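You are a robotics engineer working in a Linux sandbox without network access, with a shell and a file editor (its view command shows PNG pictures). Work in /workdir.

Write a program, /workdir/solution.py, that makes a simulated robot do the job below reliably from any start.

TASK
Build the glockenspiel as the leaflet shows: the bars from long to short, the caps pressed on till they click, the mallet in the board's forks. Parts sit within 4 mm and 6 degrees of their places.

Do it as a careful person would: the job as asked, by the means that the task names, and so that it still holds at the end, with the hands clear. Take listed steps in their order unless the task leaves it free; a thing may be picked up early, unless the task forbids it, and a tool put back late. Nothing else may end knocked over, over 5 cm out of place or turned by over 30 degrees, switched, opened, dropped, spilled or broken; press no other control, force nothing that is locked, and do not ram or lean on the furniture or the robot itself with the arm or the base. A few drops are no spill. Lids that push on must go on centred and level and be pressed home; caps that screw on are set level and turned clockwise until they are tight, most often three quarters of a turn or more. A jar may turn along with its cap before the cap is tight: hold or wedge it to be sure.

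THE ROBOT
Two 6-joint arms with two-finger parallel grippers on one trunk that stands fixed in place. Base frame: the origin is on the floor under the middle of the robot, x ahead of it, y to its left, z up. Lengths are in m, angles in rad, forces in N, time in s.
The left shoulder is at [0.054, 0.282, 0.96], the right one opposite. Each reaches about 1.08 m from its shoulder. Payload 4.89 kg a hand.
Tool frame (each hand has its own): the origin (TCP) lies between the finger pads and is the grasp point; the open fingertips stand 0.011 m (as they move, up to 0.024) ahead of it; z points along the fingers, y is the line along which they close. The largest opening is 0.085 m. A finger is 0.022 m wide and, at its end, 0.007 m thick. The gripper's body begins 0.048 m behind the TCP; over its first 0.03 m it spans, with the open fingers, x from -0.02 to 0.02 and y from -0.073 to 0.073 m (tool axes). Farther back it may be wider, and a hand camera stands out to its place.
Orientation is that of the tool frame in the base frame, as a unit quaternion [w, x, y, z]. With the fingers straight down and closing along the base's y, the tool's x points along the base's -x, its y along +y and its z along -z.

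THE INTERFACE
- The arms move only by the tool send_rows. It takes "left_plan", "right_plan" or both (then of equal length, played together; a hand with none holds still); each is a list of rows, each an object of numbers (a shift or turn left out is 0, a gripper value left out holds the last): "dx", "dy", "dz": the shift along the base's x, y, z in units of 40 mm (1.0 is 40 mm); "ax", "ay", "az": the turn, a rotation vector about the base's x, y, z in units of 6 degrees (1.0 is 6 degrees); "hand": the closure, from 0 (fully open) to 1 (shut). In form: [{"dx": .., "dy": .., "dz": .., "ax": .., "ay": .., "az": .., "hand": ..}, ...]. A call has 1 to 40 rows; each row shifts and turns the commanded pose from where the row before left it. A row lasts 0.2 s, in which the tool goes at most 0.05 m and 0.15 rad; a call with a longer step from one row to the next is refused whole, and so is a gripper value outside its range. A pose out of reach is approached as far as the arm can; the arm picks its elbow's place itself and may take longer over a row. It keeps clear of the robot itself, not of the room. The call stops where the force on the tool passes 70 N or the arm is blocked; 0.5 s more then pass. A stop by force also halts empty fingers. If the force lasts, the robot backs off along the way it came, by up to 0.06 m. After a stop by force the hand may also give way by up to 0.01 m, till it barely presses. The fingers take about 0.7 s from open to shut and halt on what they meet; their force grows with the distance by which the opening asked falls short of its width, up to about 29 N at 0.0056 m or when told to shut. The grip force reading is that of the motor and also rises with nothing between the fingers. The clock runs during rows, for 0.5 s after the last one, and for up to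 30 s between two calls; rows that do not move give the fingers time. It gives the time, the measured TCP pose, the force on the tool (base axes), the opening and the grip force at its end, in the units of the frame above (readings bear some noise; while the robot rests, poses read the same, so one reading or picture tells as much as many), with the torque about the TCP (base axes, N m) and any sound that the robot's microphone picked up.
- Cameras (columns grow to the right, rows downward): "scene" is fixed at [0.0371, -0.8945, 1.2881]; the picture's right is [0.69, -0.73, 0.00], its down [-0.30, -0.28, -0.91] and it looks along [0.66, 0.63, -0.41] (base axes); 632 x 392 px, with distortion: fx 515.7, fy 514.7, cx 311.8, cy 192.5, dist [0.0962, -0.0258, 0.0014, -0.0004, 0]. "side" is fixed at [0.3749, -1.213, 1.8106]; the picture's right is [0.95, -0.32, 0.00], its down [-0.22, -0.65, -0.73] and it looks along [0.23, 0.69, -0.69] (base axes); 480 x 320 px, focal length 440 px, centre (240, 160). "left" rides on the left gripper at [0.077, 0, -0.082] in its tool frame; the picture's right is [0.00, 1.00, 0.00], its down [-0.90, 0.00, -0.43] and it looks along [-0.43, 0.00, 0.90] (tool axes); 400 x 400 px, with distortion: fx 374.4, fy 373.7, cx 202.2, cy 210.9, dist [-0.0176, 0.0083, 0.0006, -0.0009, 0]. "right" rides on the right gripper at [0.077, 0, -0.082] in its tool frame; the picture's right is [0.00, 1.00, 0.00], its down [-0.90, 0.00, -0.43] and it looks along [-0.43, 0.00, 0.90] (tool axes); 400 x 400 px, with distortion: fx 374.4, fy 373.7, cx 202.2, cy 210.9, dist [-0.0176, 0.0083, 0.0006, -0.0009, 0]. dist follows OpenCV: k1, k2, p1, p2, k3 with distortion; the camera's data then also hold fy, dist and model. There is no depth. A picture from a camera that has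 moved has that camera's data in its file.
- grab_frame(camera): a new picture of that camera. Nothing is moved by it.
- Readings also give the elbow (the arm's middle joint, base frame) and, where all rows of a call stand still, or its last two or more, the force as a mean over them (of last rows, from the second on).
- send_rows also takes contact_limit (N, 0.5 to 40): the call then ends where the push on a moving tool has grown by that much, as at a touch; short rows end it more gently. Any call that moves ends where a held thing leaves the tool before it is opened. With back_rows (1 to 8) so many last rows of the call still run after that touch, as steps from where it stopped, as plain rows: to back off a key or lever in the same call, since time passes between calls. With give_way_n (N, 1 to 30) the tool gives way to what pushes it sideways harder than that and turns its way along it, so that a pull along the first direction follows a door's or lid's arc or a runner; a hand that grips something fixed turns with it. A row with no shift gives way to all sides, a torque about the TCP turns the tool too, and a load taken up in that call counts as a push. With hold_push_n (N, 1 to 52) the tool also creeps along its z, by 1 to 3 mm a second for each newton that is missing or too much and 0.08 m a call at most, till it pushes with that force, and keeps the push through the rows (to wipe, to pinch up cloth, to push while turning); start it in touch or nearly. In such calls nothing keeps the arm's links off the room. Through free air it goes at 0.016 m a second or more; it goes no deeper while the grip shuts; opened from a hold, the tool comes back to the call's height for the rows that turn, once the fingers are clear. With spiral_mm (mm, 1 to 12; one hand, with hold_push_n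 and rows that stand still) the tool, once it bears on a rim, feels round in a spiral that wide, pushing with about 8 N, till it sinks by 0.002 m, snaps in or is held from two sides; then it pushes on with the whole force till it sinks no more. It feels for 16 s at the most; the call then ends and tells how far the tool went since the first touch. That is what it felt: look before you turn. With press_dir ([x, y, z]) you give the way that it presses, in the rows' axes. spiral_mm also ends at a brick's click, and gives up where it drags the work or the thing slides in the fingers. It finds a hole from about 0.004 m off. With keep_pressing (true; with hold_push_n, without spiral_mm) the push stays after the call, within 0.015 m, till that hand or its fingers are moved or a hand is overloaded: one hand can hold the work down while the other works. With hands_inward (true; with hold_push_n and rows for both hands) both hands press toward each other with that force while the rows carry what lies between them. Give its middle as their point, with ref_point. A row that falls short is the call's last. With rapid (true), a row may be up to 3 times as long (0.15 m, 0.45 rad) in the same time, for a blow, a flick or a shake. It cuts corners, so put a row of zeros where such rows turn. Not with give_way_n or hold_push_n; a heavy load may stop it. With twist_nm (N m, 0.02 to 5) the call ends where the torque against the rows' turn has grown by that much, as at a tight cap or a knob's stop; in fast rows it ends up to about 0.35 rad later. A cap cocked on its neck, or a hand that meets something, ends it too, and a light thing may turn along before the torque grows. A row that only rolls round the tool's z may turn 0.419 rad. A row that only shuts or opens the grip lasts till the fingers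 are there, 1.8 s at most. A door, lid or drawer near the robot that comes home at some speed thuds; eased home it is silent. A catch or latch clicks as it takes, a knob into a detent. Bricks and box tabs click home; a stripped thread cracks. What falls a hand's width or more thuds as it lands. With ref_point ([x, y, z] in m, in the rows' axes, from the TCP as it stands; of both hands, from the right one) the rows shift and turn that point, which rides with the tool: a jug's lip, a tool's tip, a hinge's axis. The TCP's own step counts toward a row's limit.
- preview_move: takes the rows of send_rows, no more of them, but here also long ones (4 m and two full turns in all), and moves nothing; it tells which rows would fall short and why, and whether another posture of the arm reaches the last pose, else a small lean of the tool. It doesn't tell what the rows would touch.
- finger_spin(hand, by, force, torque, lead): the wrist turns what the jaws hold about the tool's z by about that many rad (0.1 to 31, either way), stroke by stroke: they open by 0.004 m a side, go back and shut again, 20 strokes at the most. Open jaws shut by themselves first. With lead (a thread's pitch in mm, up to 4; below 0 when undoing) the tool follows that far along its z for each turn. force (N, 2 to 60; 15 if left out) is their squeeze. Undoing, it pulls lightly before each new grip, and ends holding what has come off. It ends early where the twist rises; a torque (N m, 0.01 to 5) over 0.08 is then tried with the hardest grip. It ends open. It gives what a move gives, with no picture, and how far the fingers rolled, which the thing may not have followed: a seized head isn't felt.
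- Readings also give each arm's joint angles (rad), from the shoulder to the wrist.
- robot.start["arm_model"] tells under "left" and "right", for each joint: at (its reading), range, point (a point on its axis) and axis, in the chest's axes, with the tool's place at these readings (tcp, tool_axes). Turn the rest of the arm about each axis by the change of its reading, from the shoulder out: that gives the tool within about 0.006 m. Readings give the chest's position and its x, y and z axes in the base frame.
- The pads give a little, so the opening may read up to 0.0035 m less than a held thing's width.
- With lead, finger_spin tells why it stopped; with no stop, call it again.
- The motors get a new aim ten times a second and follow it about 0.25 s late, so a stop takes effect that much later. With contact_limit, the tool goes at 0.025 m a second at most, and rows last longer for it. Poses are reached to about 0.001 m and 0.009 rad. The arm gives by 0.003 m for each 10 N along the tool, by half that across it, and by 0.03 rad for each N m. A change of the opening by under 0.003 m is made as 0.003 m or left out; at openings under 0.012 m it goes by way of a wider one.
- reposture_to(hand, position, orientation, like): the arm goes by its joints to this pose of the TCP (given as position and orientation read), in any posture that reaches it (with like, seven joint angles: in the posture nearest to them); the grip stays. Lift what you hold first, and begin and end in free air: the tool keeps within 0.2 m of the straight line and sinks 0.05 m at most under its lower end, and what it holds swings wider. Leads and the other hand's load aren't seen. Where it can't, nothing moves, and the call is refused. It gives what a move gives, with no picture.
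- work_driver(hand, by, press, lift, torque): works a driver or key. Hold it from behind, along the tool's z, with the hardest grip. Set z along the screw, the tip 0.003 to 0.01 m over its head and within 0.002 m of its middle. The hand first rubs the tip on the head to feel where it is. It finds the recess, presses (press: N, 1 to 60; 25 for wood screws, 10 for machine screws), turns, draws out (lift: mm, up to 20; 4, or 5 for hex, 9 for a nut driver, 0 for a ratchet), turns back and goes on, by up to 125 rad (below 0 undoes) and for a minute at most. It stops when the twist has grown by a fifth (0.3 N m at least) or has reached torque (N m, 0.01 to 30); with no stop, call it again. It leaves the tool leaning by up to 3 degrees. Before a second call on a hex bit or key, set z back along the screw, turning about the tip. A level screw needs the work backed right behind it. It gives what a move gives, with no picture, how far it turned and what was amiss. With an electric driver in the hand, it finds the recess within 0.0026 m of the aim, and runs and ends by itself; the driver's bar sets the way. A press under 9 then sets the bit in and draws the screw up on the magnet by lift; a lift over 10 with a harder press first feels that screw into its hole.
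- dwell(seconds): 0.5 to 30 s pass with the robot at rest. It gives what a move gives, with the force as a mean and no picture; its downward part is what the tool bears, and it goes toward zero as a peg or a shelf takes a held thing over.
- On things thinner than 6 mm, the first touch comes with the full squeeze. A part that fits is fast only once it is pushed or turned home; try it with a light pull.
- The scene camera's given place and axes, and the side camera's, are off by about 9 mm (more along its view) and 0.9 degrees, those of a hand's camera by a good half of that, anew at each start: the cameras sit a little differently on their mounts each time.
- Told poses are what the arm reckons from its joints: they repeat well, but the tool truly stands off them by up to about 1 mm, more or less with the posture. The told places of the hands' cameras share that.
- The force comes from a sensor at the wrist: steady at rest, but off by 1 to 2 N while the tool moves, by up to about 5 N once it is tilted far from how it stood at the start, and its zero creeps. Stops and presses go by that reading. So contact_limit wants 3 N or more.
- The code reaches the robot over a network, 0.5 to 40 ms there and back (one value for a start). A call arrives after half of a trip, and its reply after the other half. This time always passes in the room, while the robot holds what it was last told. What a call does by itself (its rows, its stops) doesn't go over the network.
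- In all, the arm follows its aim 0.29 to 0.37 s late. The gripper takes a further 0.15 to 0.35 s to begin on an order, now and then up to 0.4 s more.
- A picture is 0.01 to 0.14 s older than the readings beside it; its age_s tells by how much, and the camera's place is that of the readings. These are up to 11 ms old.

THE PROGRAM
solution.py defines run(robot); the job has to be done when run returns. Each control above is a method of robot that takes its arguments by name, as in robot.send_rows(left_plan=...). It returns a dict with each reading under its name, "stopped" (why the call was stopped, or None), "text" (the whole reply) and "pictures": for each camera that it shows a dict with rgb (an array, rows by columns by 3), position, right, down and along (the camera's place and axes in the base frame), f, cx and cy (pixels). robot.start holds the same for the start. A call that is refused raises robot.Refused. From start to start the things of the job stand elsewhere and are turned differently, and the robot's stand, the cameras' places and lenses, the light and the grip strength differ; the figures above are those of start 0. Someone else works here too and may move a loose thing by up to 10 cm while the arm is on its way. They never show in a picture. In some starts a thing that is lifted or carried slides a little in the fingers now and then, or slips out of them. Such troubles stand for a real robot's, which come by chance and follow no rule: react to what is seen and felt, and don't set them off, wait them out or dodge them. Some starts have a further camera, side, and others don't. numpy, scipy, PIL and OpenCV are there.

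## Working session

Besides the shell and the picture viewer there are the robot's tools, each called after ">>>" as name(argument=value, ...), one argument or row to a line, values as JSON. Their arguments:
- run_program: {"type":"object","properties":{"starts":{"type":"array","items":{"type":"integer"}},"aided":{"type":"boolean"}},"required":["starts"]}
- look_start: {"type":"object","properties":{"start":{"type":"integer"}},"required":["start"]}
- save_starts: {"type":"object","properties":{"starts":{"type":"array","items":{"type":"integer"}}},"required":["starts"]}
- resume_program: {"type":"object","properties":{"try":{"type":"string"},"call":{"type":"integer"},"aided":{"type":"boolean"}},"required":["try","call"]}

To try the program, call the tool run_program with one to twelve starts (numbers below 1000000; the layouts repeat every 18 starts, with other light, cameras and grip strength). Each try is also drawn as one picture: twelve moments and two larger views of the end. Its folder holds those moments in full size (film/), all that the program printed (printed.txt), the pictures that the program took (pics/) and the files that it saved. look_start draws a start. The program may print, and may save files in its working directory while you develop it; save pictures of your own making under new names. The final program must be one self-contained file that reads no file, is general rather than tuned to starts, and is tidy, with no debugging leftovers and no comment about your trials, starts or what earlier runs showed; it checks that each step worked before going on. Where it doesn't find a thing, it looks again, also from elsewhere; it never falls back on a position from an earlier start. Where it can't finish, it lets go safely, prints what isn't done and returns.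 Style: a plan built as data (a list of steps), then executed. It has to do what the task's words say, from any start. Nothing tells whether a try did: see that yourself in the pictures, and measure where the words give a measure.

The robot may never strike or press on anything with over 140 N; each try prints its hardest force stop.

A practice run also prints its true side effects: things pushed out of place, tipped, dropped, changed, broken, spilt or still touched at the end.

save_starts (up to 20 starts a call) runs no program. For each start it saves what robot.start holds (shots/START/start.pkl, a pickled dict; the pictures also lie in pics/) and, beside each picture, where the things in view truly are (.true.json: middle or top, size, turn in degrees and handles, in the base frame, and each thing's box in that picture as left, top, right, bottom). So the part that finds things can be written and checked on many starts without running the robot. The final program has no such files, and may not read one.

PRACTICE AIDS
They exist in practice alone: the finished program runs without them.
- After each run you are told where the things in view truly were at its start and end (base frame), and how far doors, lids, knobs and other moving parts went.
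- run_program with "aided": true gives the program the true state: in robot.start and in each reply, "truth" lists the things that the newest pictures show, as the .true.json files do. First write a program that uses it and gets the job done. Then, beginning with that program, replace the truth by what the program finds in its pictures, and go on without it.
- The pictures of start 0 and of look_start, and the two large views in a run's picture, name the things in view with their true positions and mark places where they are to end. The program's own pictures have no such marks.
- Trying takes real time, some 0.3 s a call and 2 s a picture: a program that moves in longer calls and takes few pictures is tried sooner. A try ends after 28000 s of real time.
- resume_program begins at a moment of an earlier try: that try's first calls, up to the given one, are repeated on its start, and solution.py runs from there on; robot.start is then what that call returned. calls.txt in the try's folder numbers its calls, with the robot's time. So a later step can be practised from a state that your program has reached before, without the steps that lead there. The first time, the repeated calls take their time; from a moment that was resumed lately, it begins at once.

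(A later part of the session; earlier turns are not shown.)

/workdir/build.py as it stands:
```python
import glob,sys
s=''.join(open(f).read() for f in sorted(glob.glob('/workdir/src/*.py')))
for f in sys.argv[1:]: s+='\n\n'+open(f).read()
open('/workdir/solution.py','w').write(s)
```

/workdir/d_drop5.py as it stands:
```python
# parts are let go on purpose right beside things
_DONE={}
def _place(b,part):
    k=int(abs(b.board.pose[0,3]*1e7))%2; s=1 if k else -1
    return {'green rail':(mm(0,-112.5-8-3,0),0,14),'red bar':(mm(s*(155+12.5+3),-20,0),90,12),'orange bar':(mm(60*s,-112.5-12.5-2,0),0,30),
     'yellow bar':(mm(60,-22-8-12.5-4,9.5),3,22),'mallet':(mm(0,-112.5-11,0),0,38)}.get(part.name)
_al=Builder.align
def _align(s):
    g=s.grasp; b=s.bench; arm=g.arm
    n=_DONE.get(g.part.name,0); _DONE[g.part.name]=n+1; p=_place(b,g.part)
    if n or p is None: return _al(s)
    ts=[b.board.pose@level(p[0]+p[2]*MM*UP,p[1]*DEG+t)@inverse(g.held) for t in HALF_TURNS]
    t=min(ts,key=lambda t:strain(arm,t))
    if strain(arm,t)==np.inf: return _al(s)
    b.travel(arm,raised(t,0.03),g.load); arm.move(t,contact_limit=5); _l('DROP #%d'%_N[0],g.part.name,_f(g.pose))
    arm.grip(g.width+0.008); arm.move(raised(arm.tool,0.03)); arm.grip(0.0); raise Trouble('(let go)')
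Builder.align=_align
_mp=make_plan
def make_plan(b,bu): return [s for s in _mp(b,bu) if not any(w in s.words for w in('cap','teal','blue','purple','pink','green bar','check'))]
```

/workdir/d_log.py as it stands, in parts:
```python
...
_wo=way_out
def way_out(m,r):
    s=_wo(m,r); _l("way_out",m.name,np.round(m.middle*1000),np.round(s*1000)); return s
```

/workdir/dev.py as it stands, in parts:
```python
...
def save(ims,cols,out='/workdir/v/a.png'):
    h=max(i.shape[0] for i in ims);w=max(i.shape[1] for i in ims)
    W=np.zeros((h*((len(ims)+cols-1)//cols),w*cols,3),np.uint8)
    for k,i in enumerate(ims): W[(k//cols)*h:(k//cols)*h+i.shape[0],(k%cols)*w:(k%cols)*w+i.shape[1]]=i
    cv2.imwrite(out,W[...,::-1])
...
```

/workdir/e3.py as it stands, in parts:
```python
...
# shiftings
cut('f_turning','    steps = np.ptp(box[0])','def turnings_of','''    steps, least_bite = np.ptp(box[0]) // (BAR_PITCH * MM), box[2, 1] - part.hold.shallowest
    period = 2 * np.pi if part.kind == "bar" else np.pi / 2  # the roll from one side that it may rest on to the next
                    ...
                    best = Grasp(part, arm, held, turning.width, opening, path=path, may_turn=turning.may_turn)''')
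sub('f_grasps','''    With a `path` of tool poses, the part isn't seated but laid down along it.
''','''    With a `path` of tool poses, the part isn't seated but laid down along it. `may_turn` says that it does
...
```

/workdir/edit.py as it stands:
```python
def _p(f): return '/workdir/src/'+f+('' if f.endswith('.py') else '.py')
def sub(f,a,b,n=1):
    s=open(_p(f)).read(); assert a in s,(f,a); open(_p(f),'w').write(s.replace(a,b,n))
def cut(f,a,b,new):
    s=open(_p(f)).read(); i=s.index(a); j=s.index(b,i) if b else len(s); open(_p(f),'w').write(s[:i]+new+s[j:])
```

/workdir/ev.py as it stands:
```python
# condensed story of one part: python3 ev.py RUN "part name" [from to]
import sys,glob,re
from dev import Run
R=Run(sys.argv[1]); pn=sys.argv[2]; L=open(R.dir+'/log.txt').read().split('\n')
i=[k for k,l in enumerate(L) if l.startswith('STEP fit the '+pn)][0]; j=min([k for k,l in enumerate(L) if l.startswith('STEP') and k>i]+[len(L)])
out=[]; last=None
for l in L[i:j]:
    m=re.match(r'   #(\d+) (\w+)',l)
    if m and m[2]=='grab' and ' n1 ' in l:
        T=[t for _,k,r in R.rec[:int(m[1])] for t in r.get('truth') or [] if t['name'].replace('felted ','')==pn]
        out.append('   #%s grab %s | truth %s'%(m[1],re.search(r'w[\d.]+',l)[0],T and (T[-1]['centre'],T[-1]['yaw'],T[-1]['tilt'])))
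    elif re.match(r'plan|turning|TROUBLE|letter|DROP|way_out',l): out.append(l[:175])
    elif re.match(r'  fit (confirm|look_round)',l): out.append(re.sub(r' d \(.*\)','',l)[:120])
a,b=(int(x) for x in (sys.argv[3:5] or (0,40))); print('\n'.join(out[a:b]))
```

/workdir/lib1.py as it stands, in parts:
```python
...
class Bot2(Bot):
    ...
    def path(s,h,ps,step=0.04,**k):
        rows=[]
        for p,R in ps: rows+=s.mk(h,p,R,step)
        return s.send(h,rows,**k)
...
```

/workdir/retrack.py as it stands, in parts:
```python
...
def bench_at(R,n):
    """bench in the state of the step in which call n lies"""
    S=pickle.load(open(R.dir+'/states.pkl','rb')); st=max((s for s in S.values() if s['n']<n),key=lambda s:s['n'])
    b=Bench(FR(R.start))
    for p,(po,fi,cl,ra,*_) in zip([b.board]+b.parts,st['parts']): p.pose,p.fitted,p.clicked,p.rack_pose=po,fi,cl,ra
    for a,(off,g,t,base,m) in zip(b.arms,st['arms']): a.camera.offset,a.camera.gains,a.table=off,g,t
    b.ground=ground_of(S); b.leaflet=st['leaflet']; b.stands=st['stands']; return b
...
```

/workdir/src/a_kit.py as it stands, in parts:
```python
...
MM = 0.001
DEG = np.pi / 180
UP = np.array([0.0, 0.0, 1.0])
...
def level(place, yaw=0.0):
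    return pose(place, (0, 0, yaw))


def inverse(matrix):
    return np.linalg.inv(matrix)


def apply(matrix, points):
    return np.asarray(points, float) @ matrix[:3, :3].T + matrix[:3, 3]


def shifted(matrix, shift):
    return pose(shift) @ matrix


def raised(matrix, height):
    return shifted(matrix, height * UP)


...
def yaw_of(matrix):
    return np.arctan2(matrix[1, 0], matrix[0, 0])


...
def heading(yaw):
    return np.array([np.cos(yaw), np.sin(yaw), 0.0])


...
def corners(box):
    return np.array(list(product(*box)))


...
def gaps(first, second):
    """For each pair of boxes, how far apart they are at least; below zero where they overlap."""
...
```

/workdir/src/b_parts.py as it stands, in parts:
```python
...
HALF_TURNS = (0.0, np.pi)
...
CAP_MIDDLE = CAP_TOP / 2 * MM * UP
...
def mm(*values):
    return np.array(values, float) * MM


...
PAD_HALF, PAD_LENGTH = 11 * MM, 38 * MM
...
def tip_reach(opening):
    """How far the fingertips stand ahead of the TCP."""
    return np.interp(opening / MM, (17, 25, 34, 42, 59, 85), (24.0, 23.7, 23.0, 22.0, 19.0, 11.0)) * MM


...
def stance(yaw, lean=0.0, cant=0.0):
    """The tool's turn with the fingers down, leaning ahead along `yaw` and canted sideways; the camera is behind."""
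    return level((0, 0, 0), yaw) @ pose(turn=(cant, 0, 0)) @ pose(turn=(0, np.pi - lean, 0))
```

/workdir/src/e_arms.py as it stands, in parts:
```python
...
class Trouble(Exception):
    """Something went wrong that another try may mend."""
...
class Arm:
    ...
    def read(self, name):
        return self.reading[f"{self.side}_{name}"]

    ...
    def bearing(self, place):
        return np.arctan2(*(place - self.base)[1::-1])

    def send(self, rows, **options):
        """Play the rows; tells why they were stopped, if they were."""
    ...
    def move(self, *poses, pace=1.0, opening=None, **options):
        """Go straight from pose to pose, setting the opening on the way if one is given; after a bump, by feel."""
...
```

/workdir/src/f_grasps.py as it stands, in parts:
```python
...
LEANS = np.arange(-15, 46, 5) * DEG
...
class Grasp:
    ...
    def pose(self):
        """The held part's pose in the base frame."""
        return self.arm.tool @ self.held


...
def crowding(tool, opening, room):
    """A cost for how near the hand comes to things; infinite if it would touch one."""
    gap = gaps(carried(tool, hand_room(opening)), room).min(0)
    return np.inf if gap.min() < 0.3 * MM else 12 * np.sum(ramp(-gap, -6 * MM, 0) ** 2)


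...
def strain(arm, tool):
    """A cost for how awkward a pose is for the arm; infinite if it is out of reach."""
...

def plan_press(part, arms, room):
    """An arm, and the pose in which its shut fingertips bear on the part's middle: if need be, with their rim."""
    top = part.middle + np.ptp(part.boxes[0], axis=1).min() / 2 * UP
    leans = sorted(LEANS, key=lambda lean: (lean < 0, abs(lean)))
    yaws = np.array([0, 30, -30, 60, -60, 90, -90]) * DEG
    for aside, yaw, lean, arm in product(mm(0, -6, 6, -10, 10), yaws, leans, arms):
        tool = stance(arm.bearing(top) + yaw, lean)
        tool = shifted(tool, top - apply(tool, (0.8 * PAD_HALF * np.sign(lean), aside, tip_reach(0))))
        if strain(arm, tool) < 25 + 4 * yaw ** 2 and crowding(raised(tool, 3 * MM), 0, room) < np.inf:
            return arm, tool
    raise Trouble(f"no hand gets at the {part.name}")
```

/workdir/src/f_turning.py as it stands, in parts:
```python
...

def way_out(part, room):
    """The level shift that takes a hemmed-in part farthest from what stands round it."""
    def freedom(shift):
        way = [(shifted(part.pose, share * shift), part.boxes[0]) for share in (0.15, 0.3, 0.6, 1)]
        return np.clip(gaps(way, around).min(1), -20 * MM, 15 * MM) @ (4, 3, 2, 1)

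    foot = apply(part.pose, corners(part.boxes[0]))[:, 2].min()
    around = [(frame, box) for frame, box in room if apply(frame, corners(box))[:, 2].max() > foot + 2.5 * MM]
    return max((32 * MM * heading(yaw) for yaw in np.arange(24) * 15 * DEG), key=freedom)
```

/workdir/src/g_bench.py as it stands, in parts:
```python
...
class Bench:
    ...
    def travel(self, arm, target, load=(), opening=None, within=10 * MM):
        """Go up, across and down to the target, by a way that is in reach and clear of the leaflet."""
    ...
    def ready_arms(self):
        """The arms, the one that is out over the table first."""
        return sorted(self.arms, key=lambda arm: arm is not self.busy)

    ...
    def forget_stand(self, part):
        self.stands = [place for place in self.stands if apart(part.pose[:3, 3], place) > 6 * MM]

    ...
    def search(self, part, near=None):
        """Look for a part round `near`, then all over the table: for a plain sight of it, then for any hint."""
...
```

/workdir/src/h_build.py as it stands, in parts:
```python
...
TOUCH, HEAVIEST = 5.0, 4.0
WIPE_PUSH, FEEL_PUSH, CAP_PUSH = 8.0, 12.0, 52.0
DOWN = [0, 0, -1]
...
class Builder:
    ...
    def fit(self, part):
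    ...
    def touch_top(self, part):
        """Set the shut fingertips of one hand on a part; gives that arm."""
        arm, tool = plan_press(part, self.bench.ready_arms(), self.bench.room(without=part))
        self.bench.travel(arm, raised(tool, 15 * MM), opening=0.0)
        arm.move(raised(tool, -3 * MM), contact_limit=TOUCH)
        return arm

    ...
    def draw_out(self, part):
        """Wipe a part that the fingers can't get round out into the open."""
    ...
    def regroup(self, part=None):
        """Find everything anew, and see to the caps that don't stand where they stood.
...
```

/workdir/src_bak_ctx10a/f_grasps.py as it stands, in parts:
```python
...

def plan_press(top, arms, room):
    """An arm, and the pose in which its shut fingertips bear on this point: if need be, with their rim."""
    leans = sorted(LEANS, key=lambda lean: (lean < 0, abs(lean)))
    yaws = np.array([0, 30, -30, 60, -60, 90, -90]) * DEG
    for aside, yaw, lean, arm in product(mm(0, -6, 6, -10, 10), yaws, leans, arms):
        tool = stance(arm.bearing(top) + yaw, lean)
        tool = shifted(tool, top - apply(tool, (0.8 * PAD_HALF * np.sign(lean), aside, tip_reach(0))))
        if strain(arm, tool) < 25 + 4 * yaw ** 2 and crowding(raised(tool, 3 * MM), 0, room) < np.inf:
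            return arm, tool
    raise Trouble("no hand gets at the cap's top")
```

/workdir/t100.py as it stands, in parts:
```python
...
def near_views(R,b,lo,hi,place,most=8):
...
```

```bash
cd /workdir && cat > /tmp/e.py <<'E'
import sys; sys.path.insert(0,'/workdir')
from edit import *
cut('f_grasps','def plan_press(',None,'''def plan_press(top, arms, room):
    """An arm, and the pose in which its shut fingertips bear on this point, if need be with their rim; or None."""
    leans = sorted(LEANS, key=lambda lean: (lean < 0, abs(lean)))
    yaws = np.array([0, 30, -30, 60, -60, 90, -90]) * DEG
    for aside, yaw, lean, arm in product(mm(0, -6, 6, -10, 10), yaws, leans, arms):
        tool = stance(arm.bearing(top) + yaw, lean)
        tool = shifted(tool, top - apply(tool, (0.8 * PAD_HALF * np.sign(lean), aside, tip_reach(0))))
        if strain(arm, tool) < 25 + 4 * yaw ** 2 and crowding(raised(tool, 3 * MM), 0, room) < np.inf:
            return arm, tool
    return None
''')
cut('f_turning','def way_out(',None,'''def ways_out(part, room):
    """Places for the fingertips, and level shifts from there, that free a hemmed-in part; the best first.

    A cap is wiped along by its top, and a long part is pushed by one end.
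    """
    def freedom(way):
        boxes = [(shifted(part.pose, share * way[1]), part.boxes[0]) for share in (0.15, 0.3, 0.6, 1)]
        return np.clip(gaps(boxes, around).min(1), -20 * MM, 15 * MM) @ (4, 3, 2, 1)

    foot = apply(part.pose, corners(part.boxes[0]))[:, 2].min()
    around = [(frame, box) for frame, box in room if apply(frame, corners(box))[:, 2].max() > foot + 2.5 * MM]
    if part.kind == "cap":
        return [max(((part.middle + CAP_MIDDLE, 32 * MM * heading(yaw)) for yaw in np.arange(24) * 15 * DEG),
                    key=freedom)]
    under, reach = np.r_[part.pose[:2, 3], foot], 16 * MM - part.boxes[0][0, 0]
    return sorted(((under - reach * heading(yaw), 55 * MM * heading(yaw + slant * DEG))
                   for yaw in yaw_of(part.pose) + np.array(HALF_TURNS) for slant in (-25, 25)),
                  key=freedom, reverse=True)
''')
E
sed -n '/def touch_top/,/def review/p;/def draw_out/,/def regroup/p' src/h_build.py
```

```text
    def touch_top(self, part):
        """Set the shut fingertips of one hand on a part; gives that arm."""
        arm, tool = plan_press(part, self.bench.ready_arms(), self.bench.room(without=part))
        self.bench.travel(arm, raised(tool, 15 * MM), opening=0.0)
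        arm.move(raised(tool, -3 * MM), contact_limit=TOUCH)
        return arm

    def press(self, cap):
        """Press a cap home. It has to have clicked by then, since it was taken."""
        self.fit(cap)
        arm = self.touch_top(cap)
        arm.send([{}] * 8, hold_push_n=CAP_PUSH, press_dir=DOWN)
        arm.move(raised(arm.tool, 40 * MM), pace=0.5)
        if not any(arm.snapped for arm in self.bench.arms):
            raise Trouble(f"the {cap.name} didn't click")

    def review(self):
    def draw_out(self, part):
        """Wipe a part that the fingers can't get round out into the open."""
        shift = way_out(part, self.bench.room(without=part))
        arm = self.touch_top(part)
        self.bench.forget_stand(part)
        self.left_at, part.pose, part.handled = part.middle + shift, None, True
        arm.send([{}] * 3, hold_push_n=WIPE_PUSH, press_dir=DOWN)
        arm.move(shifted(arm.tool, shift), pace=0.08, hold_push_n=WIPE_PUSH, press_dir=DOWN)
        arm.move(raised(arm.tool, 40 * MM), pace=0.4)

    def regroup(self, part=None):
```

```bash
cd /workdir && cat > /tmp/e.py <<'E'
import sys; sys.path.insert(0,'/workdir')
from edit import *
sub('f_grasps','''def plan_press(part, arms, room):
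    """An arm, and the pose in which its shut fingertips bear on the part's middle: if need be, with their rim."""
    top = part.middle + np.ptp(part.boxes[0], axis=1).min() / 2 * UP
''','''def plan_press(top, arms, room):
    """An arm, and the pose in which its shut fingertips bear on this point: if need be, with their rim."""
''')
sub('f_grasps','''raise Trouble(f"no hand gets at the {part.name}")''','''raise Trouble("there is no room for the fingertips")''')
cut('f_turning','def way_out(',None,'''def way_out(part, room):
    """The place for the fingertips, and their level shift from there, that best free a hemmed-in part.

    A cap is wiped along by its top; a long part is pushed slantwise by one end.
    """
    def freedom(way):
        place, shift = way
        boxes = [(shifted(part.pose, share * shift), part.boxes[0]) for share in (0.15, 0.3, 0.6, 1)]
        boxes += [(level(place + share * shift), mm((-12, 12), (-12, 12), (1, 50))) for share in (0, 1)]
        return np.clip(gaps(boxes, around).min(1), -20 * MM, (15 * MM,) * 4 + (0, 0)) @ (4, 3, 2, 1, 20, 3)

    foot = apply(part.pose, corners(part.boxes[0]))[:, 2].min()
    around = [(frame, box) for frame, box in room if apply(frame, corners(box))[:, 2].max() > foot + 2.5 * MM]
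    if part.kind == "cap":
        ways = [(part.middle + CAP_MIDDLE, 32 * MM * heading(yaw)) for yaw in np.arange(24) * 15 * DEG]
    else:
        under, reach = np.r_[part.pose[:2, 3], foot], 16 * MM - part.boxes[0][0, 0]
        ways = [(under - reach * heading(yaw), 55 * MM * heading(yaw + slant * DEG))
                for yaw in yaw_of(part.pose) + np.array(HALF_TURNS) for slant in (-25, 25)]
    return max(ways, key=freedom)
''')
cut('h_build','    def touch_top(self, part):','        arm.send([{}] * 8','''    def touch(self, place, part):
        """Set the shut fingertips of one hand down on a place on or by the part; gives that arm."""
        arm, tool = plan_press(place, self.bench.ready_arms(), self.bench.room(without=part))
        self.bench.travel(arm, raised(tool, 15 * MM), opening=0.0)
        arm.move(raised(tool, -3 * MM), contact_limit=TOUCH)
        return arm

    def press(self, cap):
        """Press a cap home. It has to have clicked by then, since it was taken."""
        self.fit(cap)
        arm = self.touch(cap.middle + CAP_MIDDLE, cap)
''')
cut('h_build','    def draw_out(self, part):','    def regroup(','''    def draw_out(self, part):
        """Wipe or push a part that the fingers can't get round out into the open."""
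        place, shift = way_out(part, self.bench.room(without=part))
        arm = self.touch(place, part)
        self.bench.forget_stand(part)
        self.left_at, part.pose, part.handled = part.middle + shift, None, True
        if part.kind == "cap":
            arm.send([{}] * 3, hold_push_n=WIPE_PUSH, press_dir=DOWN)
            arm.move(shifted(arm.tool, shift), pace=0.08, hold_push_n=WIPE_PUSH, press_dir=DOWN)
        else:
            arm.move(raised(arm.tool, 2 * MM), shifted(arm.tool, shift + 2 * MM * UP), contact_limit=TOUCH)
        arm.move(raised(arm.tool, 40 * MM), pace=0.4)

''')
E
python3 /tmp/e.py; sed -i 's/_l("way_out",m.name,np.round(m.middle\*1000),np.round(s\*1000))/_l("way_out",m.name,np.round(m.middle*1000),np.round(s[0]*1000),np.round(s[1]*1000))/' d_log.py
cat > t113.py <<'E'
from t100 import *
import re
for name,pn,k in (('046_start207','teal bar',0),('047_start220','red bar',0),('047_start220','yellow bar',0),('047_start221','orange bar',0),('047_start222','yellow bar',0),('047_start222','orange bar',0),('047_start223','red bar',0)):
    R=Run(name); L=open(R.dir+'/log.txt').read(); m=re.search(r'turning NONE %s \(([-\d.]+) ([-\d.]+) ([-\d.]+)\|y([-\d.]+)'%pn,L); x,y,z,w=map(float,m.groups())
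    n=int(re.findall(r'#(\d+)',L[:m.start()])[-1]); b=bench_at(R,n); part=[p for p in b.parts if p.name==pn][0]; part.handled=True; part.pose=level(mm(x,y,z),w*DEG)
    room=b.room(without=part); p,s=way_out(part,room); B=inverse(b.board.pose)
    try: a,t=plan_press(p,b.arms,room); r=a.side+fmt(t)
    except Trouble as e: r=e
    print(name,pn,fmt(B@part.pose),'place',np.round(apply(B,p)*1000),'shift',np.round(B[:3,:3]@s*1000),r)
E
python3 t113.py
```

```text
046_start207 teal bar (-45.8 -135.2 -0.3 | yaw 179.02 tilt 0.01) place [  36. -137.   -0.] shift [-50. -22.  -0.] left(829.9 116.5 743.1 | yaw 158.47 tilt 180.00)
047_start220 red bar (171.4 -20.2 -0.6 | yaw -89.74 tilt 0.09) place [171.  76.  -1.] shift [ 23. -50.   0.] left(778.2 83.1 742.5 | yaw 154.87 tilt 180.00)
047_start220 yellow bar (59.7 -46.0 8.5 | yaw 3.16 tilt 0.07) place [-29. -51.   8.] shift [ 51. -20.   0.] right(902.2 -129.9 751.9 | yaw -160.99 tilt 180.00)
047_start221 orange bar (61.7 -125.1 3.2 | yaw 179.92 tilt 0.03) place [ 154. -125.    3.] shift [-50. -23.   0.] left(649.0 -234.3 746.0 | yaw 131.98 tilt 180.00)
047_start222 yellow bar (60.1 -46.0 11.6 | yaw -177.20 tilt 0.03) place [-29. -50.  12.] shift [ 51. -21.   0.] left(743.0 90.2 754.4 | yaw 154.21 tilt 180.00)
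047_start222 orange bar (60.0 -128.6 0.3 | yaw -178.88 tilt 0.04) place [ 152. -127.    0.] shift [-49. -24.  -0.] left(658.7 -87.7 743.3 | yaw 139.69 tilt 180.00)
047_start223 red bar (172.2 -20.7 -0.2 | yaw 89.81 tilt 0.05) place [ 172. -116.   -0.] shift [23. 50.  0.] left(672.0 -176.1 743.3 | yaw 135.76 tilt 180.00)
```

```bash
cd /workdir && python3 -c "
from edit import *
sub('h_build','arm.move(raised(tool, -3 * MM), contact_limit=TOUCH)','arm.move(raised(tool, -5 * MM), contact_limit=TOUCH)')" && python3 build.py d_log.py d_drop5.py; awk 'length>120' src/*.py
```

```text
(no output)
```

>>> run_program(
  starts=[221,222,224,226],
  aided=true,
)

```text
start 221: the program ran to its end; ended at 1084 s after 559 calls; force stops 0; side effects: none; picture: runs/048_start221/film.png
truly, at the start (base frame, m): glockenspiel board middle [0.79, -0.095, 0.735], turned -96.0 degrees; red felted rail middle [0.743, -0.314, 0.739], turned 0.0 degrees; green felted rail middle [0.728, -0.385, 0.736], turned 0.0 degrees; red bar middle [0.66, 0.23, 0.734], turned -88.0 degrees; orange bar middle [0.91, 0.205, 0.734], turned -123.0 degrees; yellow bar middle [0.664, 0.121, 0.734], turned -88.0 degrees; green bar middle [0.969, 0.297, 0.734], turned -123.0 degrees; teal bar middle [0.88, 0.159, 0.734], turned -123.0 degrees; blue bar middle [0.658, 0.285, 0.734], turned -88.0 degrees; purple bar middle [0.939, 0.251, 0.734], turned -123.0 degrees; pink bar middle [0.662, 0.175, 0.734], turned -88.0 degrees; mallet middle [0.608, -0.099, 0.741], turned -99.0 degrees; pin cap middle [0.567, -0.325, 0.726], turned -17.0 degrees; pin cap middle [0.92, -0.48, 0.726], turned 178.0 degrees; pin cap middle [0.94, -0.301, 0.726], turned 146.0 degrees; pin cap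 middle [0.779, -0.484, 0.726], turned 89.0 degrees
truly, at the end (base frame, m): glockenspiel board middle [0.79, -0.095, 0.735], turned -96.0 degrees; red felted rail middle [0.846, -0.101, 0.748], turned 81.0 degrees; green felted rail middle [0.771, -0.094, 0.745], turned 88.0 degrees; red bar middle [0.82, 0.014, 0.753], turned -95.0 degrees; orange bar middle [0.816, -0.017, 0.753], turned 84.0 degrees; yellow bar middle [0.812, -0.049, 0.753], turned 84.0 degrees; green bar middle [0.969, 0.297, 0.734], turned -123.0 degrees; teal bar middle [0.88, 0.159, 0.734], turned -123.0 degrees; blue bar middle [0.658, 0.285, 0.734], turned -88.0 degrees; purple bar middle [0.939, 0.251, 0.734], turned -123.0 degrees; pink bar middle [0.662, 0.175, 0.734], turned -88.0 degrees; mallet middle [0.695, -0.087, 0.746], turned -96.0 degrees; pin cap middle [0.567, -0.325, 0.726], turned -17.0 degrees; pin cap middle [0.92, -0.48, 0.726], turned 178.0 degrees; pin cap middle [0.94, -0.301, 0.726], turned 146.0 degrees; pin cap middle [0.779, -0.484, 0.726], turned 89.0 degrees
Trying to fit the green rail: (let go).
Trying to fit the red bar: (let go).
Trying to fit the orange bar: (let go).
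Trying to fit the yellow bar: (let go).
Trying to fit the mallet: (let go).

start 222: the program ran to its end; ended at 1125 s after 605 calls; force stops 0; side effects: none; picture: runs/048_start222/film.png
truly, at the start (base frame, m): glockenspiel board middle [0.79, 0.06, 0.735], turned -92.0 degrees; red felted rail middle [0.727, -0.158, 0.739], turned 0.0 degrees; green felted rail middle [0.872, -0.389, 0.736], turned 166.0 degrees; red bar middle [0.646, 0.395, 0.734], turned -89.0 degrees; orange bar middle [0.825, 0.354, 0.734], turned -88.0 degrees; yellow bar middle [0.649, 0.285, 0.734], turned -89.0 degrees; green bar middle [0.821, 0.464, 0.734], turned -88.0 degrees; teal bar middle [0.827, 0.299, 0.734], turned -88.0 degrees; blue bar middle [0.645, 0.45, 0.734], turned -89.0 degrees; purple bar middle [0.823, 0.409, 0.734], turned -88.0 degrees; pink bar middle [0.648, 0.34, 0.734], turned -89.0 degrees; mallet middle [0.6, 0.061, 0.741], turned -92.0 degrees; pin cap middle [1.002, -0.291, 0.726], turned 132.0 degrees; pin cap middle [0.698, -0.327, 0.726], turned 36.0 degrees; pin cap middle [0.645, -0.238, 0.726], turned 114.0 degrees; pin cap middle [0.935, -0.177, 0.726], turned -14.0 degrees
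truly, at the end (base frame, m): glockenspiel board middle [0.798, 0.067, 0.735], turned -90.0 degrees; red felted rail middle [0.853, 0.067, 0.748], turned -94.0 degrees; green felted rail middle [0.779, 0.068, 0.745], turned -87.0 degrees; red bar middle [0.816, 0.179, 0.753], turned -91.0 degrees; orange bar middle [0.816, 0.147, 0.753], turned 88.0 degrees; yellow bar middle [0.815, 0.116, 0.753], turned 89.0 degrees; green bar middle [0.821, 0.464, 0.734], turned -88.0 degrees; teal bar middle [0.827, 0.299, 0.734], turned -88.0 degrees; blue bar middle [0.645, 0.45, 0.734], turned -89.0 degrees; purple bar middle [0.823, 0.409, 0.734], turned -88.0 degrees; pink bar middle [0.648, 0.34, 0.734], turned -89.0 degrees; mallet middle [0.704, 0.069, 0.746], turned -91.0 degrees; pin cap middle [1.002, -0.291, 0.726], turned 132.0 degrees; pin cap middle [0.698, -0.327, 0.726], turned 36.0 degrees; pin cap middle [0.645, -0.238, 0.726], turned 114.0 degrees; pin cap middle [0.935, -0.177, 0.726], turned -14.0 degrees
Trying to fit the green rail: (let go).
Trying to fit the red bar: (let go).
Trying to fit the orange bar: (let go).
Trying to fit the yellow bar: (let go).
Trying to fit the yellow bar: the fingers didn't shut on the yellow bar.
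Trying to fit the yellow bar: the fingers didn't shut on the yellow bar.
Trying to fit the mallet: (let go).

start 224: the program ran to its end; ended at 1320 s after 622 calls; force stops 0; side effects: none; picture: runs/048_start224/film.png
truly, at the start (base frame, m): glockenspiel board middle [0.837, 0.064, 0.735], turned -88.0 degrees; red felted rail middle [0.796, -0.376, 0.739], turned -1.0 degrees; green felted rail middle [0.821, -0.261, 0.736], turned -4.0 degrees; red bar middle [0.706, 0.38, 0.734], turned -89.0 degrees; orange bar middle [0.918, 0.352, 0.734], turned -91.0 degrees; yellow bar middle [0.709, 0.271, 0.734], turned -89.0 degrees; green bar middle [0.92, 0.462, 0.734], turned -91.0 degrees; teal bar middle [0.916, 0.297, 0.734], turned -91.0 degrees; blue bar middle [0.705, 0.435, 0.734], turned -89.0 degrees; purple bar middle [0.919, 0.407, 0.734], turned -91.0 degrees; pink bar middle [0.708, 0.326, 0.734], turned -89.0 degrees; mallet middle [0.648, 0.04, 0.741], turned -84.0 degrees; pin cap middle [0.874, -0.174, 0.726], turned -97.0 degrees; pin cap middle [0.713, -0.17, 0.726], turned -50.0 degrees; pin cap middle [0.758, -0.171, 0.726], turned 31.0 degrees; pin cap middle [0.703, -0.135, 0.726], turned 85.0 degrees
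truly, at the end (base frame, m): glockenspiel board middle [0.837, 0.065, 0.735], turned -88.0 degrees; red felted rail middle [0.892, 0.067, 0.748], turned 88.0 degrees; green felted rail middle [0.818, 0.064, 0.745], turned 95.0 degrees; red bar middle [0.851, 0.177, 0.753], turned -89.0 degrees; orange bar middle [0.852, 0.145, 0.753], turned 92.0 degrees; yellow bar middle [0.799, -0.03, 0.731], turned -174.0 degrees; green bar middle [0.92, 0.462, 0.734], turned -91.0 degrees; teal bar middle [0.916, 0.297, 0.734], turned -91.0 degrees; blue bar middle [0.705, 0.435, 0.734], turned -89.0 degrees; purple bar middle [0.919, 0.407, 0.734], turned -91.0 degrees; pink bar middle [0.708, 0.326, 0.734], turned -89.0 degrees; mallet middle [0.648, 0.04, 0.741], turned -84.0 degrees; pin cap middle [0.874, -0.174, 0.726], turned -97.0 degrees; pin cap middle [0.713, -0.17, 0.726], turned -50.0 degrees; pin cap middle [0.758, -0.171, 0.726], turned 31.0 degrees; pin cap middle [0.703, -0.135, 0.726], turned 85.0 degrees
Trying to fit the green rail: (let go).
Trying to fit the red bar: (let go).
Trying to fit the orange bar: (let go).
Trying to fit the yellow bar: (let go).
Trying to fit the yellow bar: the fingers didn't shut on the yellow bar.
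Trying to fit the yellow bar: the fingers didn't shut on the yellow bar.
Trying to fit the yellow bar: the fingers didn't shut on the yellow bar.
Trying to fit the yellow bar: the fingers didn't shut on the yellow bar.
Trying to fit the yellow bar: the fingers didn't shut on the yellow bar.
Trying to fit the yellow bar: the fingers didn't shut on the yellow bar.
Not done: fit the yellow bar; fit the mallet

start 226: the program ran to its end; ended at 2551 s after 1206 calls; force stops 0; side effects: none; picture: runs/048_start226/film.png
truly, at the start (base frame, m): glockenspiel board middle [0.803, -0.112, 0.735], turned -92.0 degrees; red felted rail middle [0.78, -0.318, 0.739], turned 2.0 degrees; green felted rail middle [0.715, -0.392, 0.736], turned 3.0 degrees; red bar middle [0.668, 0.207, 0.734], turned -88.0 degrees; orange bar middle [0.879, 0.198, 0.734], turned -111.0 degrees; yellow bar middle [0.671, 0.097, 0.734], turned -88.0 degrees; green bar middle [0.919, 0.3, 0.734], turned -111.0 degrees; teal bar middle [0.859, 0.147, 0.734], turned -111.0 degrees; blue bar middle [0.666, 0.262, 0.734], turned -88.0 degrees; purple bar middle [0.899, 0.249, 0.734], turned -111.0 degrees; pink bar middle [0.669, 0.152, 0.734], turned -88.0 degrees; mallet middle [0.61, -0.083, 0.741], turned -91.0 degrees; pin cap middle [0.651, -0.23, 0.726], turned 166.0 degrees; pin cap middle [0.604, -0.236, 0.726], turned 96.0 degrees; pin cap middle [0.905, -0.389, 0.726], turned 164.0 degrees; pin cap middle [0.595, -0.299, 0.726], turned 177.0 degrees
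truly, at the end (base frame, m): glockenspiel board middle [0.803, -0.112, 0.735], turned -92.0 degrees; red felted rail middle [0.858, -0.113, 0.748], turned 85.0 degrees; green felted rail middle [0.783, -0.112, 0.745], turned 92.0 degrees; red bar middle [0.823, -0.001, 0.753], turned 88.0 degrees; orange bar middle [0.705, -0.38, 0.722], turned 81.0 degrees; yellow bar middle [0.671, 0.097, 0.734], turned -88.0 degrees; green bar middle [0.919, 0.3, 0.734], turned -111.0 degrees; teal bar middle [0.859, 0.147, 0.734], turned -111.0 degrees; blue bar middle [0.666, 0.262, 0.734], turned -88.0 degrees; purple bar middle [0.899, 0.249, 0.734], turned -111.0 degrees; pink bar middle [0.669, 0.152, 0.734], turned -88.0 degrees; mallet middle [0.61, -0.083, 0.741], turned -91.0 degrees; pin cap middle [0.651, -0.23, 0.726], turned 166.0 degrees; pin cap middle [0.604, -0.236, 0.726], turned 96.0 degrees; pin cap middle [0.905, -0.389, 0.726], turned 164.0 degrees; pin cap middle [0.595, -0.299, 0.726], turned 177.0 degrees
Trying to fit the green rail: it slipped out of the fingers.
Trying to fit the red bar: (let go).
Trying to fit the orange bar: (let go).
Trying to fit the orange bar: the orange bar is nowhere to be seen.
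Trying to fit the orange bar: the orange bar is nowhere to be seen.
Trying to fit the orange bar: the orange bar is nowhere to be seen.
Trying to fit the orange bar: the orange bar is nowhere to be seen.
Trying to fit the orange bar: the orange bar is nowhere to be seen.
Trying to fit the orange bar: the orange bar is nowhere to be seen.
Not done: fit the orange bar; fit the yellow bar; fit the mallet
```

```bash
cd /workdir && python3 ev.py 048_start224 "yellow bar" | cut -c1-185 | sed -n 6,34p; echo; python3 ev.py 048_start226 "orange bar" | cut -c1-185 | sed -n 6,30p
```

```text
DROP #358 yellow bar (792.5 3.6 751.1|y-84.8 t0.1)
TROUBLE #361 (let go)
plan yellow bar NONE (791.1 3.9 731.0|y95.3 t0.0)
plan yellow bar NONE (791.1 3.9 731.0|y95.3 t0.0)
turning NONE yellow bar (791.1 3.9 731.0|y95.3 t0.0) 273 6.0s
way_out yellow bar [791.   4. 734.] [783.  93. 731.] [-19. -52.   0.]
plan yellow bar NONE (791.4 2.2 731.1|y95.5 t0.0)
plan yellow bar NONE (791.4 2.2 731.1|y95.5 t0.0)
turning NONE yellow bar (791.4 2.2 731.1|y95.5 t0.0) 271 6.6s
way_out yellow bar [791.   2. 734.] [783.  91. 731.] [-18. -52.   0.]
plan yellow bar NONE (798.9 -29.4 731.1|y98.2 t0.0)
plan yellow bar NONE (798.9 -29.4 731.1|y98.2 t0.0)
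turning yellow bar (798.9 -29.4 731.1|y98.2 t0.0) [0. 0. 1.] right pick (808.3 -95.2 759.9|y-81.8 t165.0) drop (698.2 -306.2 750.1|y-175.5 t165.0) (698.2 -306.2 750.1|y-175.5 
  fit confirm yellow bar [420] (799.9 -30.4 731.7|y98.3 t0.0) sup 1.00 n90
   #421 grab w40.8 | truth ([0.801, -0.029, 0.731], -172.0, 0)
   #422 grab w40.8 | truth ([0.801, -0.029, 0.731], -172.0, 0)
   #423 grab w0.0 | truth ([0.801, -0.029, 0.731], -172.0, 0)
TROUBLE #425 the fingers didn't shut on the yellow bar
plan yellow bar NONE (799.6 -29.6 731.1|y98.5 t0.0)
plan yellow bar NONE (799.6 -29.6 731.1|y98.5 t0.0)
turning yellow bar (799.6 -29.6 731.1|y98.5 t0.0) [0. 0. 1.] right pick (809.5 -95.3 759.9|y-81.5 t165.0) drop (698.2 -306.3 750.1|y-175.5 t165.0) (698.2 -306.3 750.1|y-175.5 
  fit confirm yellow bar [459] (800.8 -30.0 731.7|y98.7 t0.0) sup 1.00 n88
   #460 grab w41.3 | truth ([0.801, -0.029, 0.731], -172.0, 0)
   #461 grab w41.3 | truth ([0.801, -0.029, 0.731], -172.0, 0)
   #462 grab w0.0 | truth ([0.801, -0.029, 0.731], -172.0, 0)
TROUBLE #464 the fingers didn't shut on the yellow bar
plan yellow bar NONE (799.6 -29.6 731.2|y98.5 t0.0)
plan yellow bar NONE (799.6 -29.6 731.2|y98.5 t0.0)
turning yellow bar (799.6 -29.6 731.2|y98.5 t0.0) [0. 0. 1.] left pick (809.4 -95.3 759.9|y98.5 t165.0) drop (680.5 -254.1 750.1|y94.5 t165.0) (680.5 -254.1 750.1|y94.5 t165.0

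   #266 grab w24.9 | truth ([0.879, 0.198, 0.746], -111.0, 1)
DROP #270 orange bar (678.1 -48.7 749.3|y-91.4 t0.2)
TROUBLE #273 (let go)
plan orange bar (674.0 -55.5 731.3|y89.4 t0.0) left lean 15 cant -0 x -57 open 41 turns 180 0 0.4s
  fit confirm orange bar [318] (678.7 -55.3 731.5|y-92.0 t0.0) sup 0.44 n107
  fit confirm orange bar [318] (679.3 -44.7 723.2|y-93.0 t1.3) sup 0.91 n174
plan orange bar NONE (678.9 -48.6 719.3|y87.2 t2.5)
plan orange bar NONE (678.9 -48.6 719.3|y87.2 t2.5)
turning NONE orange bar (678.9 -48.6 719.3|y87.2 t2.5) 90 5.1s
way_out orange bar [679. -49. 722.] [683.  44. 718.] [-26. -49.   0.]
plan orange bar NONE (672.4 -85.6 719.2|y93.7 t0.4)
plan orange bar NONE (672.4 -85.6 719.2|y93.7 t0.4)
turning orange bar (672.4 -85.6 719.2|y93.7 t0.4) [-0.01 -0.    1.  ] right pick (668.2 -21.6 746.3|y-86.3 t164.9) drop (769.1 -390.2 747.8|y171.9 t165.0) (769.1 -390.2 747.8|
  fit confirm orange bar [348] (672.8 -86.0 719.3|y93.6 t0.0) sup 1.00 n110
   #349 grab w33.9 | truth ([0.672, -0.086, 0.722], -177.0, 0)
   #350 grab w33.9 | truth ([0.672, -0.086, 0.722], -177.0, 0)
   #351 grab w24.9 | truth ([0.672, -0.086, 0.723], -177.0, 0)
   #352 grab w24.9 | truth ([0.672, -0.086, 0.733], -178.0, 0)
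TROUBLE #462 the orange bar is nowhere to be seen
turning orange bar (467.7 159.8 740.4|y102.1 t91.1) [ 0.98  0.21 -0.02] right pick (469.8 161.9 770.3|y-77.9 t177.0) drop (708.8 -360.4 752.7|y172.0 t135.0) (708.8 -360.4 752.
  fit confirm orange bar [549] (472.9 155.4 740.6|y101.6 t91.1) sup 0.22 n40
  fit confirm orange bar [549] (461.5 156.3 735.6|y96.8 t40.8) sup 0.18 n52
TROUBLE #687 the orange bar is nowhere to be seen
TROUBLE #820 the orange bar is nowhere to be seen
TROUBLE #942 the orange bar is nowhere to be seen
```

```bash
cd /workdir && awk '/^STEP fit the orange bar/{n=1} n' runs/048_start226/log.txt | grep -n "orange bar \[\|TROUBLE" | grep -v "cap" | awk '{print}' | cut -c1-150 | sed -n 1,400p | grep -A14 -m1 -B22 "nowhere"
```

```text
1862:  fit candidates orange bar [450] (540.4 152.3 738.2|y89.9 t38.0) d (1.59 0.76 1.26|0.22 -0.57 0.37) sup 0.74 n67
1864:  fit candidates orange bar [450] (540.7 111.0 731.6|y90.3 t0.0) d (1.06 8.75 0.00|-0.00 0.00 -21.71) sup 0.60 n65
1868:  fit candidates orange bar [450] (549.7 120.2 734.3|y90.9 t67.2) d (4.77 -2.54 0.65|-0.85 -0.55 -1.75) sup 0.59 n67
1870:  fit candidates orange bar [450] (540.4 187.9 731.6|y90.1 t0.0) d (-1.90 1.18 -0.00|-0.00 -0.00 2.15) sup 0.61 n56
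1876:  fit candidates orange bar [450] (540.0 189.2 727.8|y90.1 t0.9) d (-0.08 -0.02 0.12|-0.11 0.07 -0.01) sup 0.62 n58
1878:  fit candidates orange bar [450] (539.3 158.7 719.6|y90.2 t0.0) d (6.41 -0.79 0.01|-0.00 0.00 -1.83) sup 0.61 n76
1884:  fit candidates orange bar [450] (540.0 165.3 726.7|y90.6 t4.4) d (7.61 -0.16 1.78|-0.02 0.65 0.10) sup 0.63 n67
1886:  fit candidates orange bar [450] (539.4 112.9 719.6|y90.3 t0.0) d (1.37 8.35 0.01|-0.00 0.00 -21.67) sup 0.61 n67
1892:  fit candidates orange bar [450] (540.7 107.7 732.0|y91.2 t9.6) d (-0.10 -0.04 0.23|0.04 -0.13 0.01) sup 0.57 n61
1894:  fit candidates orange bar [450] (539.2 189.7 719.6|y90.2 t0.0) d (-1.63 0.95 -0.00|-0.00 -0.00 2.15) sup 0.59 n58
1900:  fit candidates orange bar [450] (540.0 187.2 727.8|y90.3 t0.9) d (0.55 0.05 -0.30|0.04 -0.01 -0.00) sup 0.57 n54
1902:  fit candidates orange bar [450] (542.5 123.2 750.6|y90.2 t0.0) d (0.97 0.61 0.01|-0.00 -0.00 -1.84) sup 0.70 n69
1908:  fit candidates orange bar [450] (542.7 122.6 752.3|y90.1 t0.2) d (-0.08 -0.02 0.23|-0.10 -0.04 -0.01) sup 0.70 n69
1910:  fit candidates orange bar [450] (542.4 162.8 750.6|y90.2 t0.0) d (1.51 -0.80 0.01|0.00 0.00 -1.83) sup 0.66 n64
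1916:  fit candidates orange bar [450] (542.6 162.5 751.7|y90.3 t1.7) d (0.01 -0.02 0.21|-0.04 0.00 -0.02) sup 0.65 n62
1918:  fit candidates orange bar [450] (543.7 119.1 761.6|y90.2 t0.0) d (-1.59 1.05 -0.00|0.00 0.00 -1.85) sup 0.68 n65
1924:  fit candidates orange bar [450] (543.2 121.6 756.5|y90.4 t3.0) d (0.08 0.01 -0.16|-0.01 0.01 0.01) sup 0.72 n70
1926:  fit candidates orange bar [450] (543.6 161.3 761.6|y90.1 t0.0) d (1.53 -0.44 0.00|-0.00 0.00 -1.85) sup 0.63 n59
1932:  fit candidates orange bar [450] (543.4 161.1 760.1|y90.3 t1.5) d (-0.12 0.02 -0.20|0.02 -0.01 0.00) sup 0.63 n58
1940:  fit candidates orange bar [452, 456, 454] (779.6 -45.0 751.7|y89.4 t32.9) d (-2.01 -0.34 10.86|-0.01 1.95 0.24) sup 0.57 n27
1974:  fit candidates orange bar [460] (544.4 300.2 731.6|y87.5 t0.0) d (2.35 -0.51 0.00|0.00 -0.00 -0.46) sup 0.58 n11
1992:  fit candidates orange bar [460] (539.2 300.7 722.1|y90.6 t3.1) d (-0.13 0.21 0.01|-0.02 -0.01 0.13) sup 0.65 n7
1995:TROUBLE #462 the orange bar is nowhere to be seen
2049:  fit candidates orange bar [478] (543.9 53.5 743.9|y87.9 t46.2) d (-0.13 0.19 0.30|-0.10 0.01 0.05) sup 0.72 n89
2290:  fit candidates orange bar [495] (542.9 -486.7 737.9|y89.6 t69.1) d (-3.19 0.84 1.25|-0.40 0.82 1.43) sup 0.60 n48
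2299:  fit candidates orange bar [495] (541.8 -490.9 725.2|y89.9 t66.3) d (-3.58 1.07 0.57|-0.22 -0.14 0.35) sup 0.62 n51
2304:  fit candidates orange bar [495] (474.4 -187.2 728.3|y-1.7 t38.3) d (-1.57 0.04 0.35|0.02 -0.08 0.21) sup 0.78 n45
2323:  fit candidates orange bar [501] (817.4 -578.2 731.3|y0.1 t0.0) d (-1.81 6.80 -0.02|0.00 -0.00 -3.88) sup 0.71 n93
2327:  fit candidates orange bar [501] (822.4 -575.4 766.6|y0.7 t60.9) d (0.01 1.67 0.55|0.19 0.13 -0.41) sup 0.97 n164
2329:  fit candidates orange bar [501] (706.2 -385.5 731.3|y170.8 t0.0) d (13.22 -1.01 0.00|0.00 -0.00 -1.19) sup 0.93 n56
2337:  fit candidates orange bar [501] (862.2 -578.1 731.3|y0.2 t0.0) d (4.00 6.50 -0.00|0.00 -0.00 -3.84) sup 0.58 n76
2341:  fit candidates orange bar [501] (845.6 -583.8 724.3|y-0.1 t56.1) d (-0.76 -0.31 -0.13|-0.03 0.08 -0.19) sup 0.93 n158
2343:  fit candidates orange bar [501] (816.0 -580.8 719.3|y-179.9 t0.0) d (1.08 -5.47 -0.01|-0.00 -0.00 4.08) sup 0.71 n93
2347:  fit candidates orange bar [501] (810.6 -598.2 672.4|y-179.8 t71.9) d (0.08 -0.17 -0.10|0.08 -0.19 0.33) sup 0.95 n162
2349:  fit candidates orange bar [501] (847.3 -580.7 719.3|y0.2 t0.0) d (-8.01 6.18 -0.02|0.00 0.00 -3.85) sup 0.71 n94
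2353:  fit candidates orange bar [501] (848.2 -585.5 715.4|y0.1 t55.1) d (-0.38 -0.16 -0.07|0.00 0.06 -0.16) sup 0.92 n154
2361:  fit candidates orange bar [501] (705.4 -380.3 719.3|y170.9 t0.0) d (3.53 -1.53 0.00|-0.00 -0.00 -1.13) sup 1.00 n62
```

```bash
cd /workdir && cat > t111.py <<'E'
from t100 import *
ims=[]
for name,lo,hi,place in (('048_start224',412,421,(.801,-.029,.731)),('048_start226',356,400,(.705,-.38,.722)),('048_start226',495,510,(.705,-.38,.722))):
    R=Run(name); b=bench_at(R,lo)
    vs=near_views(R,b,lo,hi,np.array(place),4); print(name,[v.n for v in vs])
    ims+=[cv2.resize(v.picture['rgb'],(360,360)) for v in vs]+[np.zeros((9,9,3),np.uint8)]*(4-len(vs))
save(ims,4)
E
python3 t111.py; grep -A12 "#352 grab" runs/048_start226/log.txt | cut -c1-160; awk '/#352 grab/{n=1} /TROUBLE #462/{n=0} n' runs/048_start226/log.txt | grep -E "\((69|70|71)[0-9]\.[0-9] -3[6-9]" | cut -c1-160 | head -30; grep -A6 "#420\]\|\[420\]" runs/048_start224/log.txt | cut -c1-160
```

```text
048_start224 [412, 418, 416, 414]
048_start226 [361, 363, 365, 393]
048_start226 [507, 505, 503, 495]
   #352 grab r n1  t728 [669.3 -21.9 757.9] F [0.1, 0.3, 0.6] w24.9   
   #353 turn_over r n4  t730 [668.9 -21.7 816.2] F [1.1, 0.2, 1.2] w24.9   
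   #354 travel r n40  t738 [ 757.  -342.4  812.6] F [1.4, 0.0, -0.7] w24.9   
   #355 travel r n10  t741 [ 770.5 -389.9  774. ] F [1.7, -1.4, -0.9] w24.9   
   #356 set_down r n1 {'contact_limit': 5.0} t743 [ 768.7 -390.8  748.4] F [2.6, -1.1, 0.1] w24.9   
   #357 release r n1  t744 [ 768.7 -390.6  747.3] F [1.6, -1.3, -0.6] w32.1   
   #358 release r n4  t745 [ 769.  -390.9  797.7] F [2.2, -1.3, -1.6] w32.1   
   #359 travel r n1  t746 [ 769.2 -391.1  807.5] F [1.8, -1.0, -0.9] w32.1   
   #360 travel r n7  t748 [ 700.6 -380.6  960.5] F [-0.9, -0.7, 1.0] w85.2   
   #362 travel r n9  t752 [ 673.6 -347.8  956.6] F [0.5, -1.4, 0.5] w85.2   
   #364 travel r n11  t756 [ 633.6 -291.8  960.4] F [-0.6, -1.1, 0.7] w85.2   
  fit aslant  [365] (514.3 -188.5 725.7|y20.1 t52.9) d (0.01 -1.76 -14.24|7.22 4.47 -0.28) sup 0.07 n10
  fit aslant  [365] (507.4 -188.7 728.3|y7.1 t22.3) d (-6.40 -10.65 -2.96|15.59 16.07 -18.77) sup 0.51 n62
  fit confirm yellow bar [420] (799.9 -30.4 731.7|y98.3 t0.0) d (-1.09 -0.94 -0.16|0.00 -0.01 0.14) sup 1.00 n90
   #421 grab r n1  t869 [809.7 -96.4 790.6] F [-0.2, 0.0, -0.6] w40.8   
   #422 grab r n1 {'contact_limit': 5.0} t870 [809.1 -96.4 759.8] F [-0.3, 0.0, -0.6] w40.8   
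   #423 grab r n1  t872 [809.1 -96.4 759.8] F [-0.2, -0.2, -1.1] w0.0   
   #424 release r n1  t873 [809.1 -96.4 759.7] F [-0.1, -0.2, -0.9] w32.0   
   #425 release r n4  t875 [809.3 -96.3 810.2] F [-0.4, -0.1, -1.2] w32.0   
TROUBLE #425 the fingers didn't shut on the yellow bar
```

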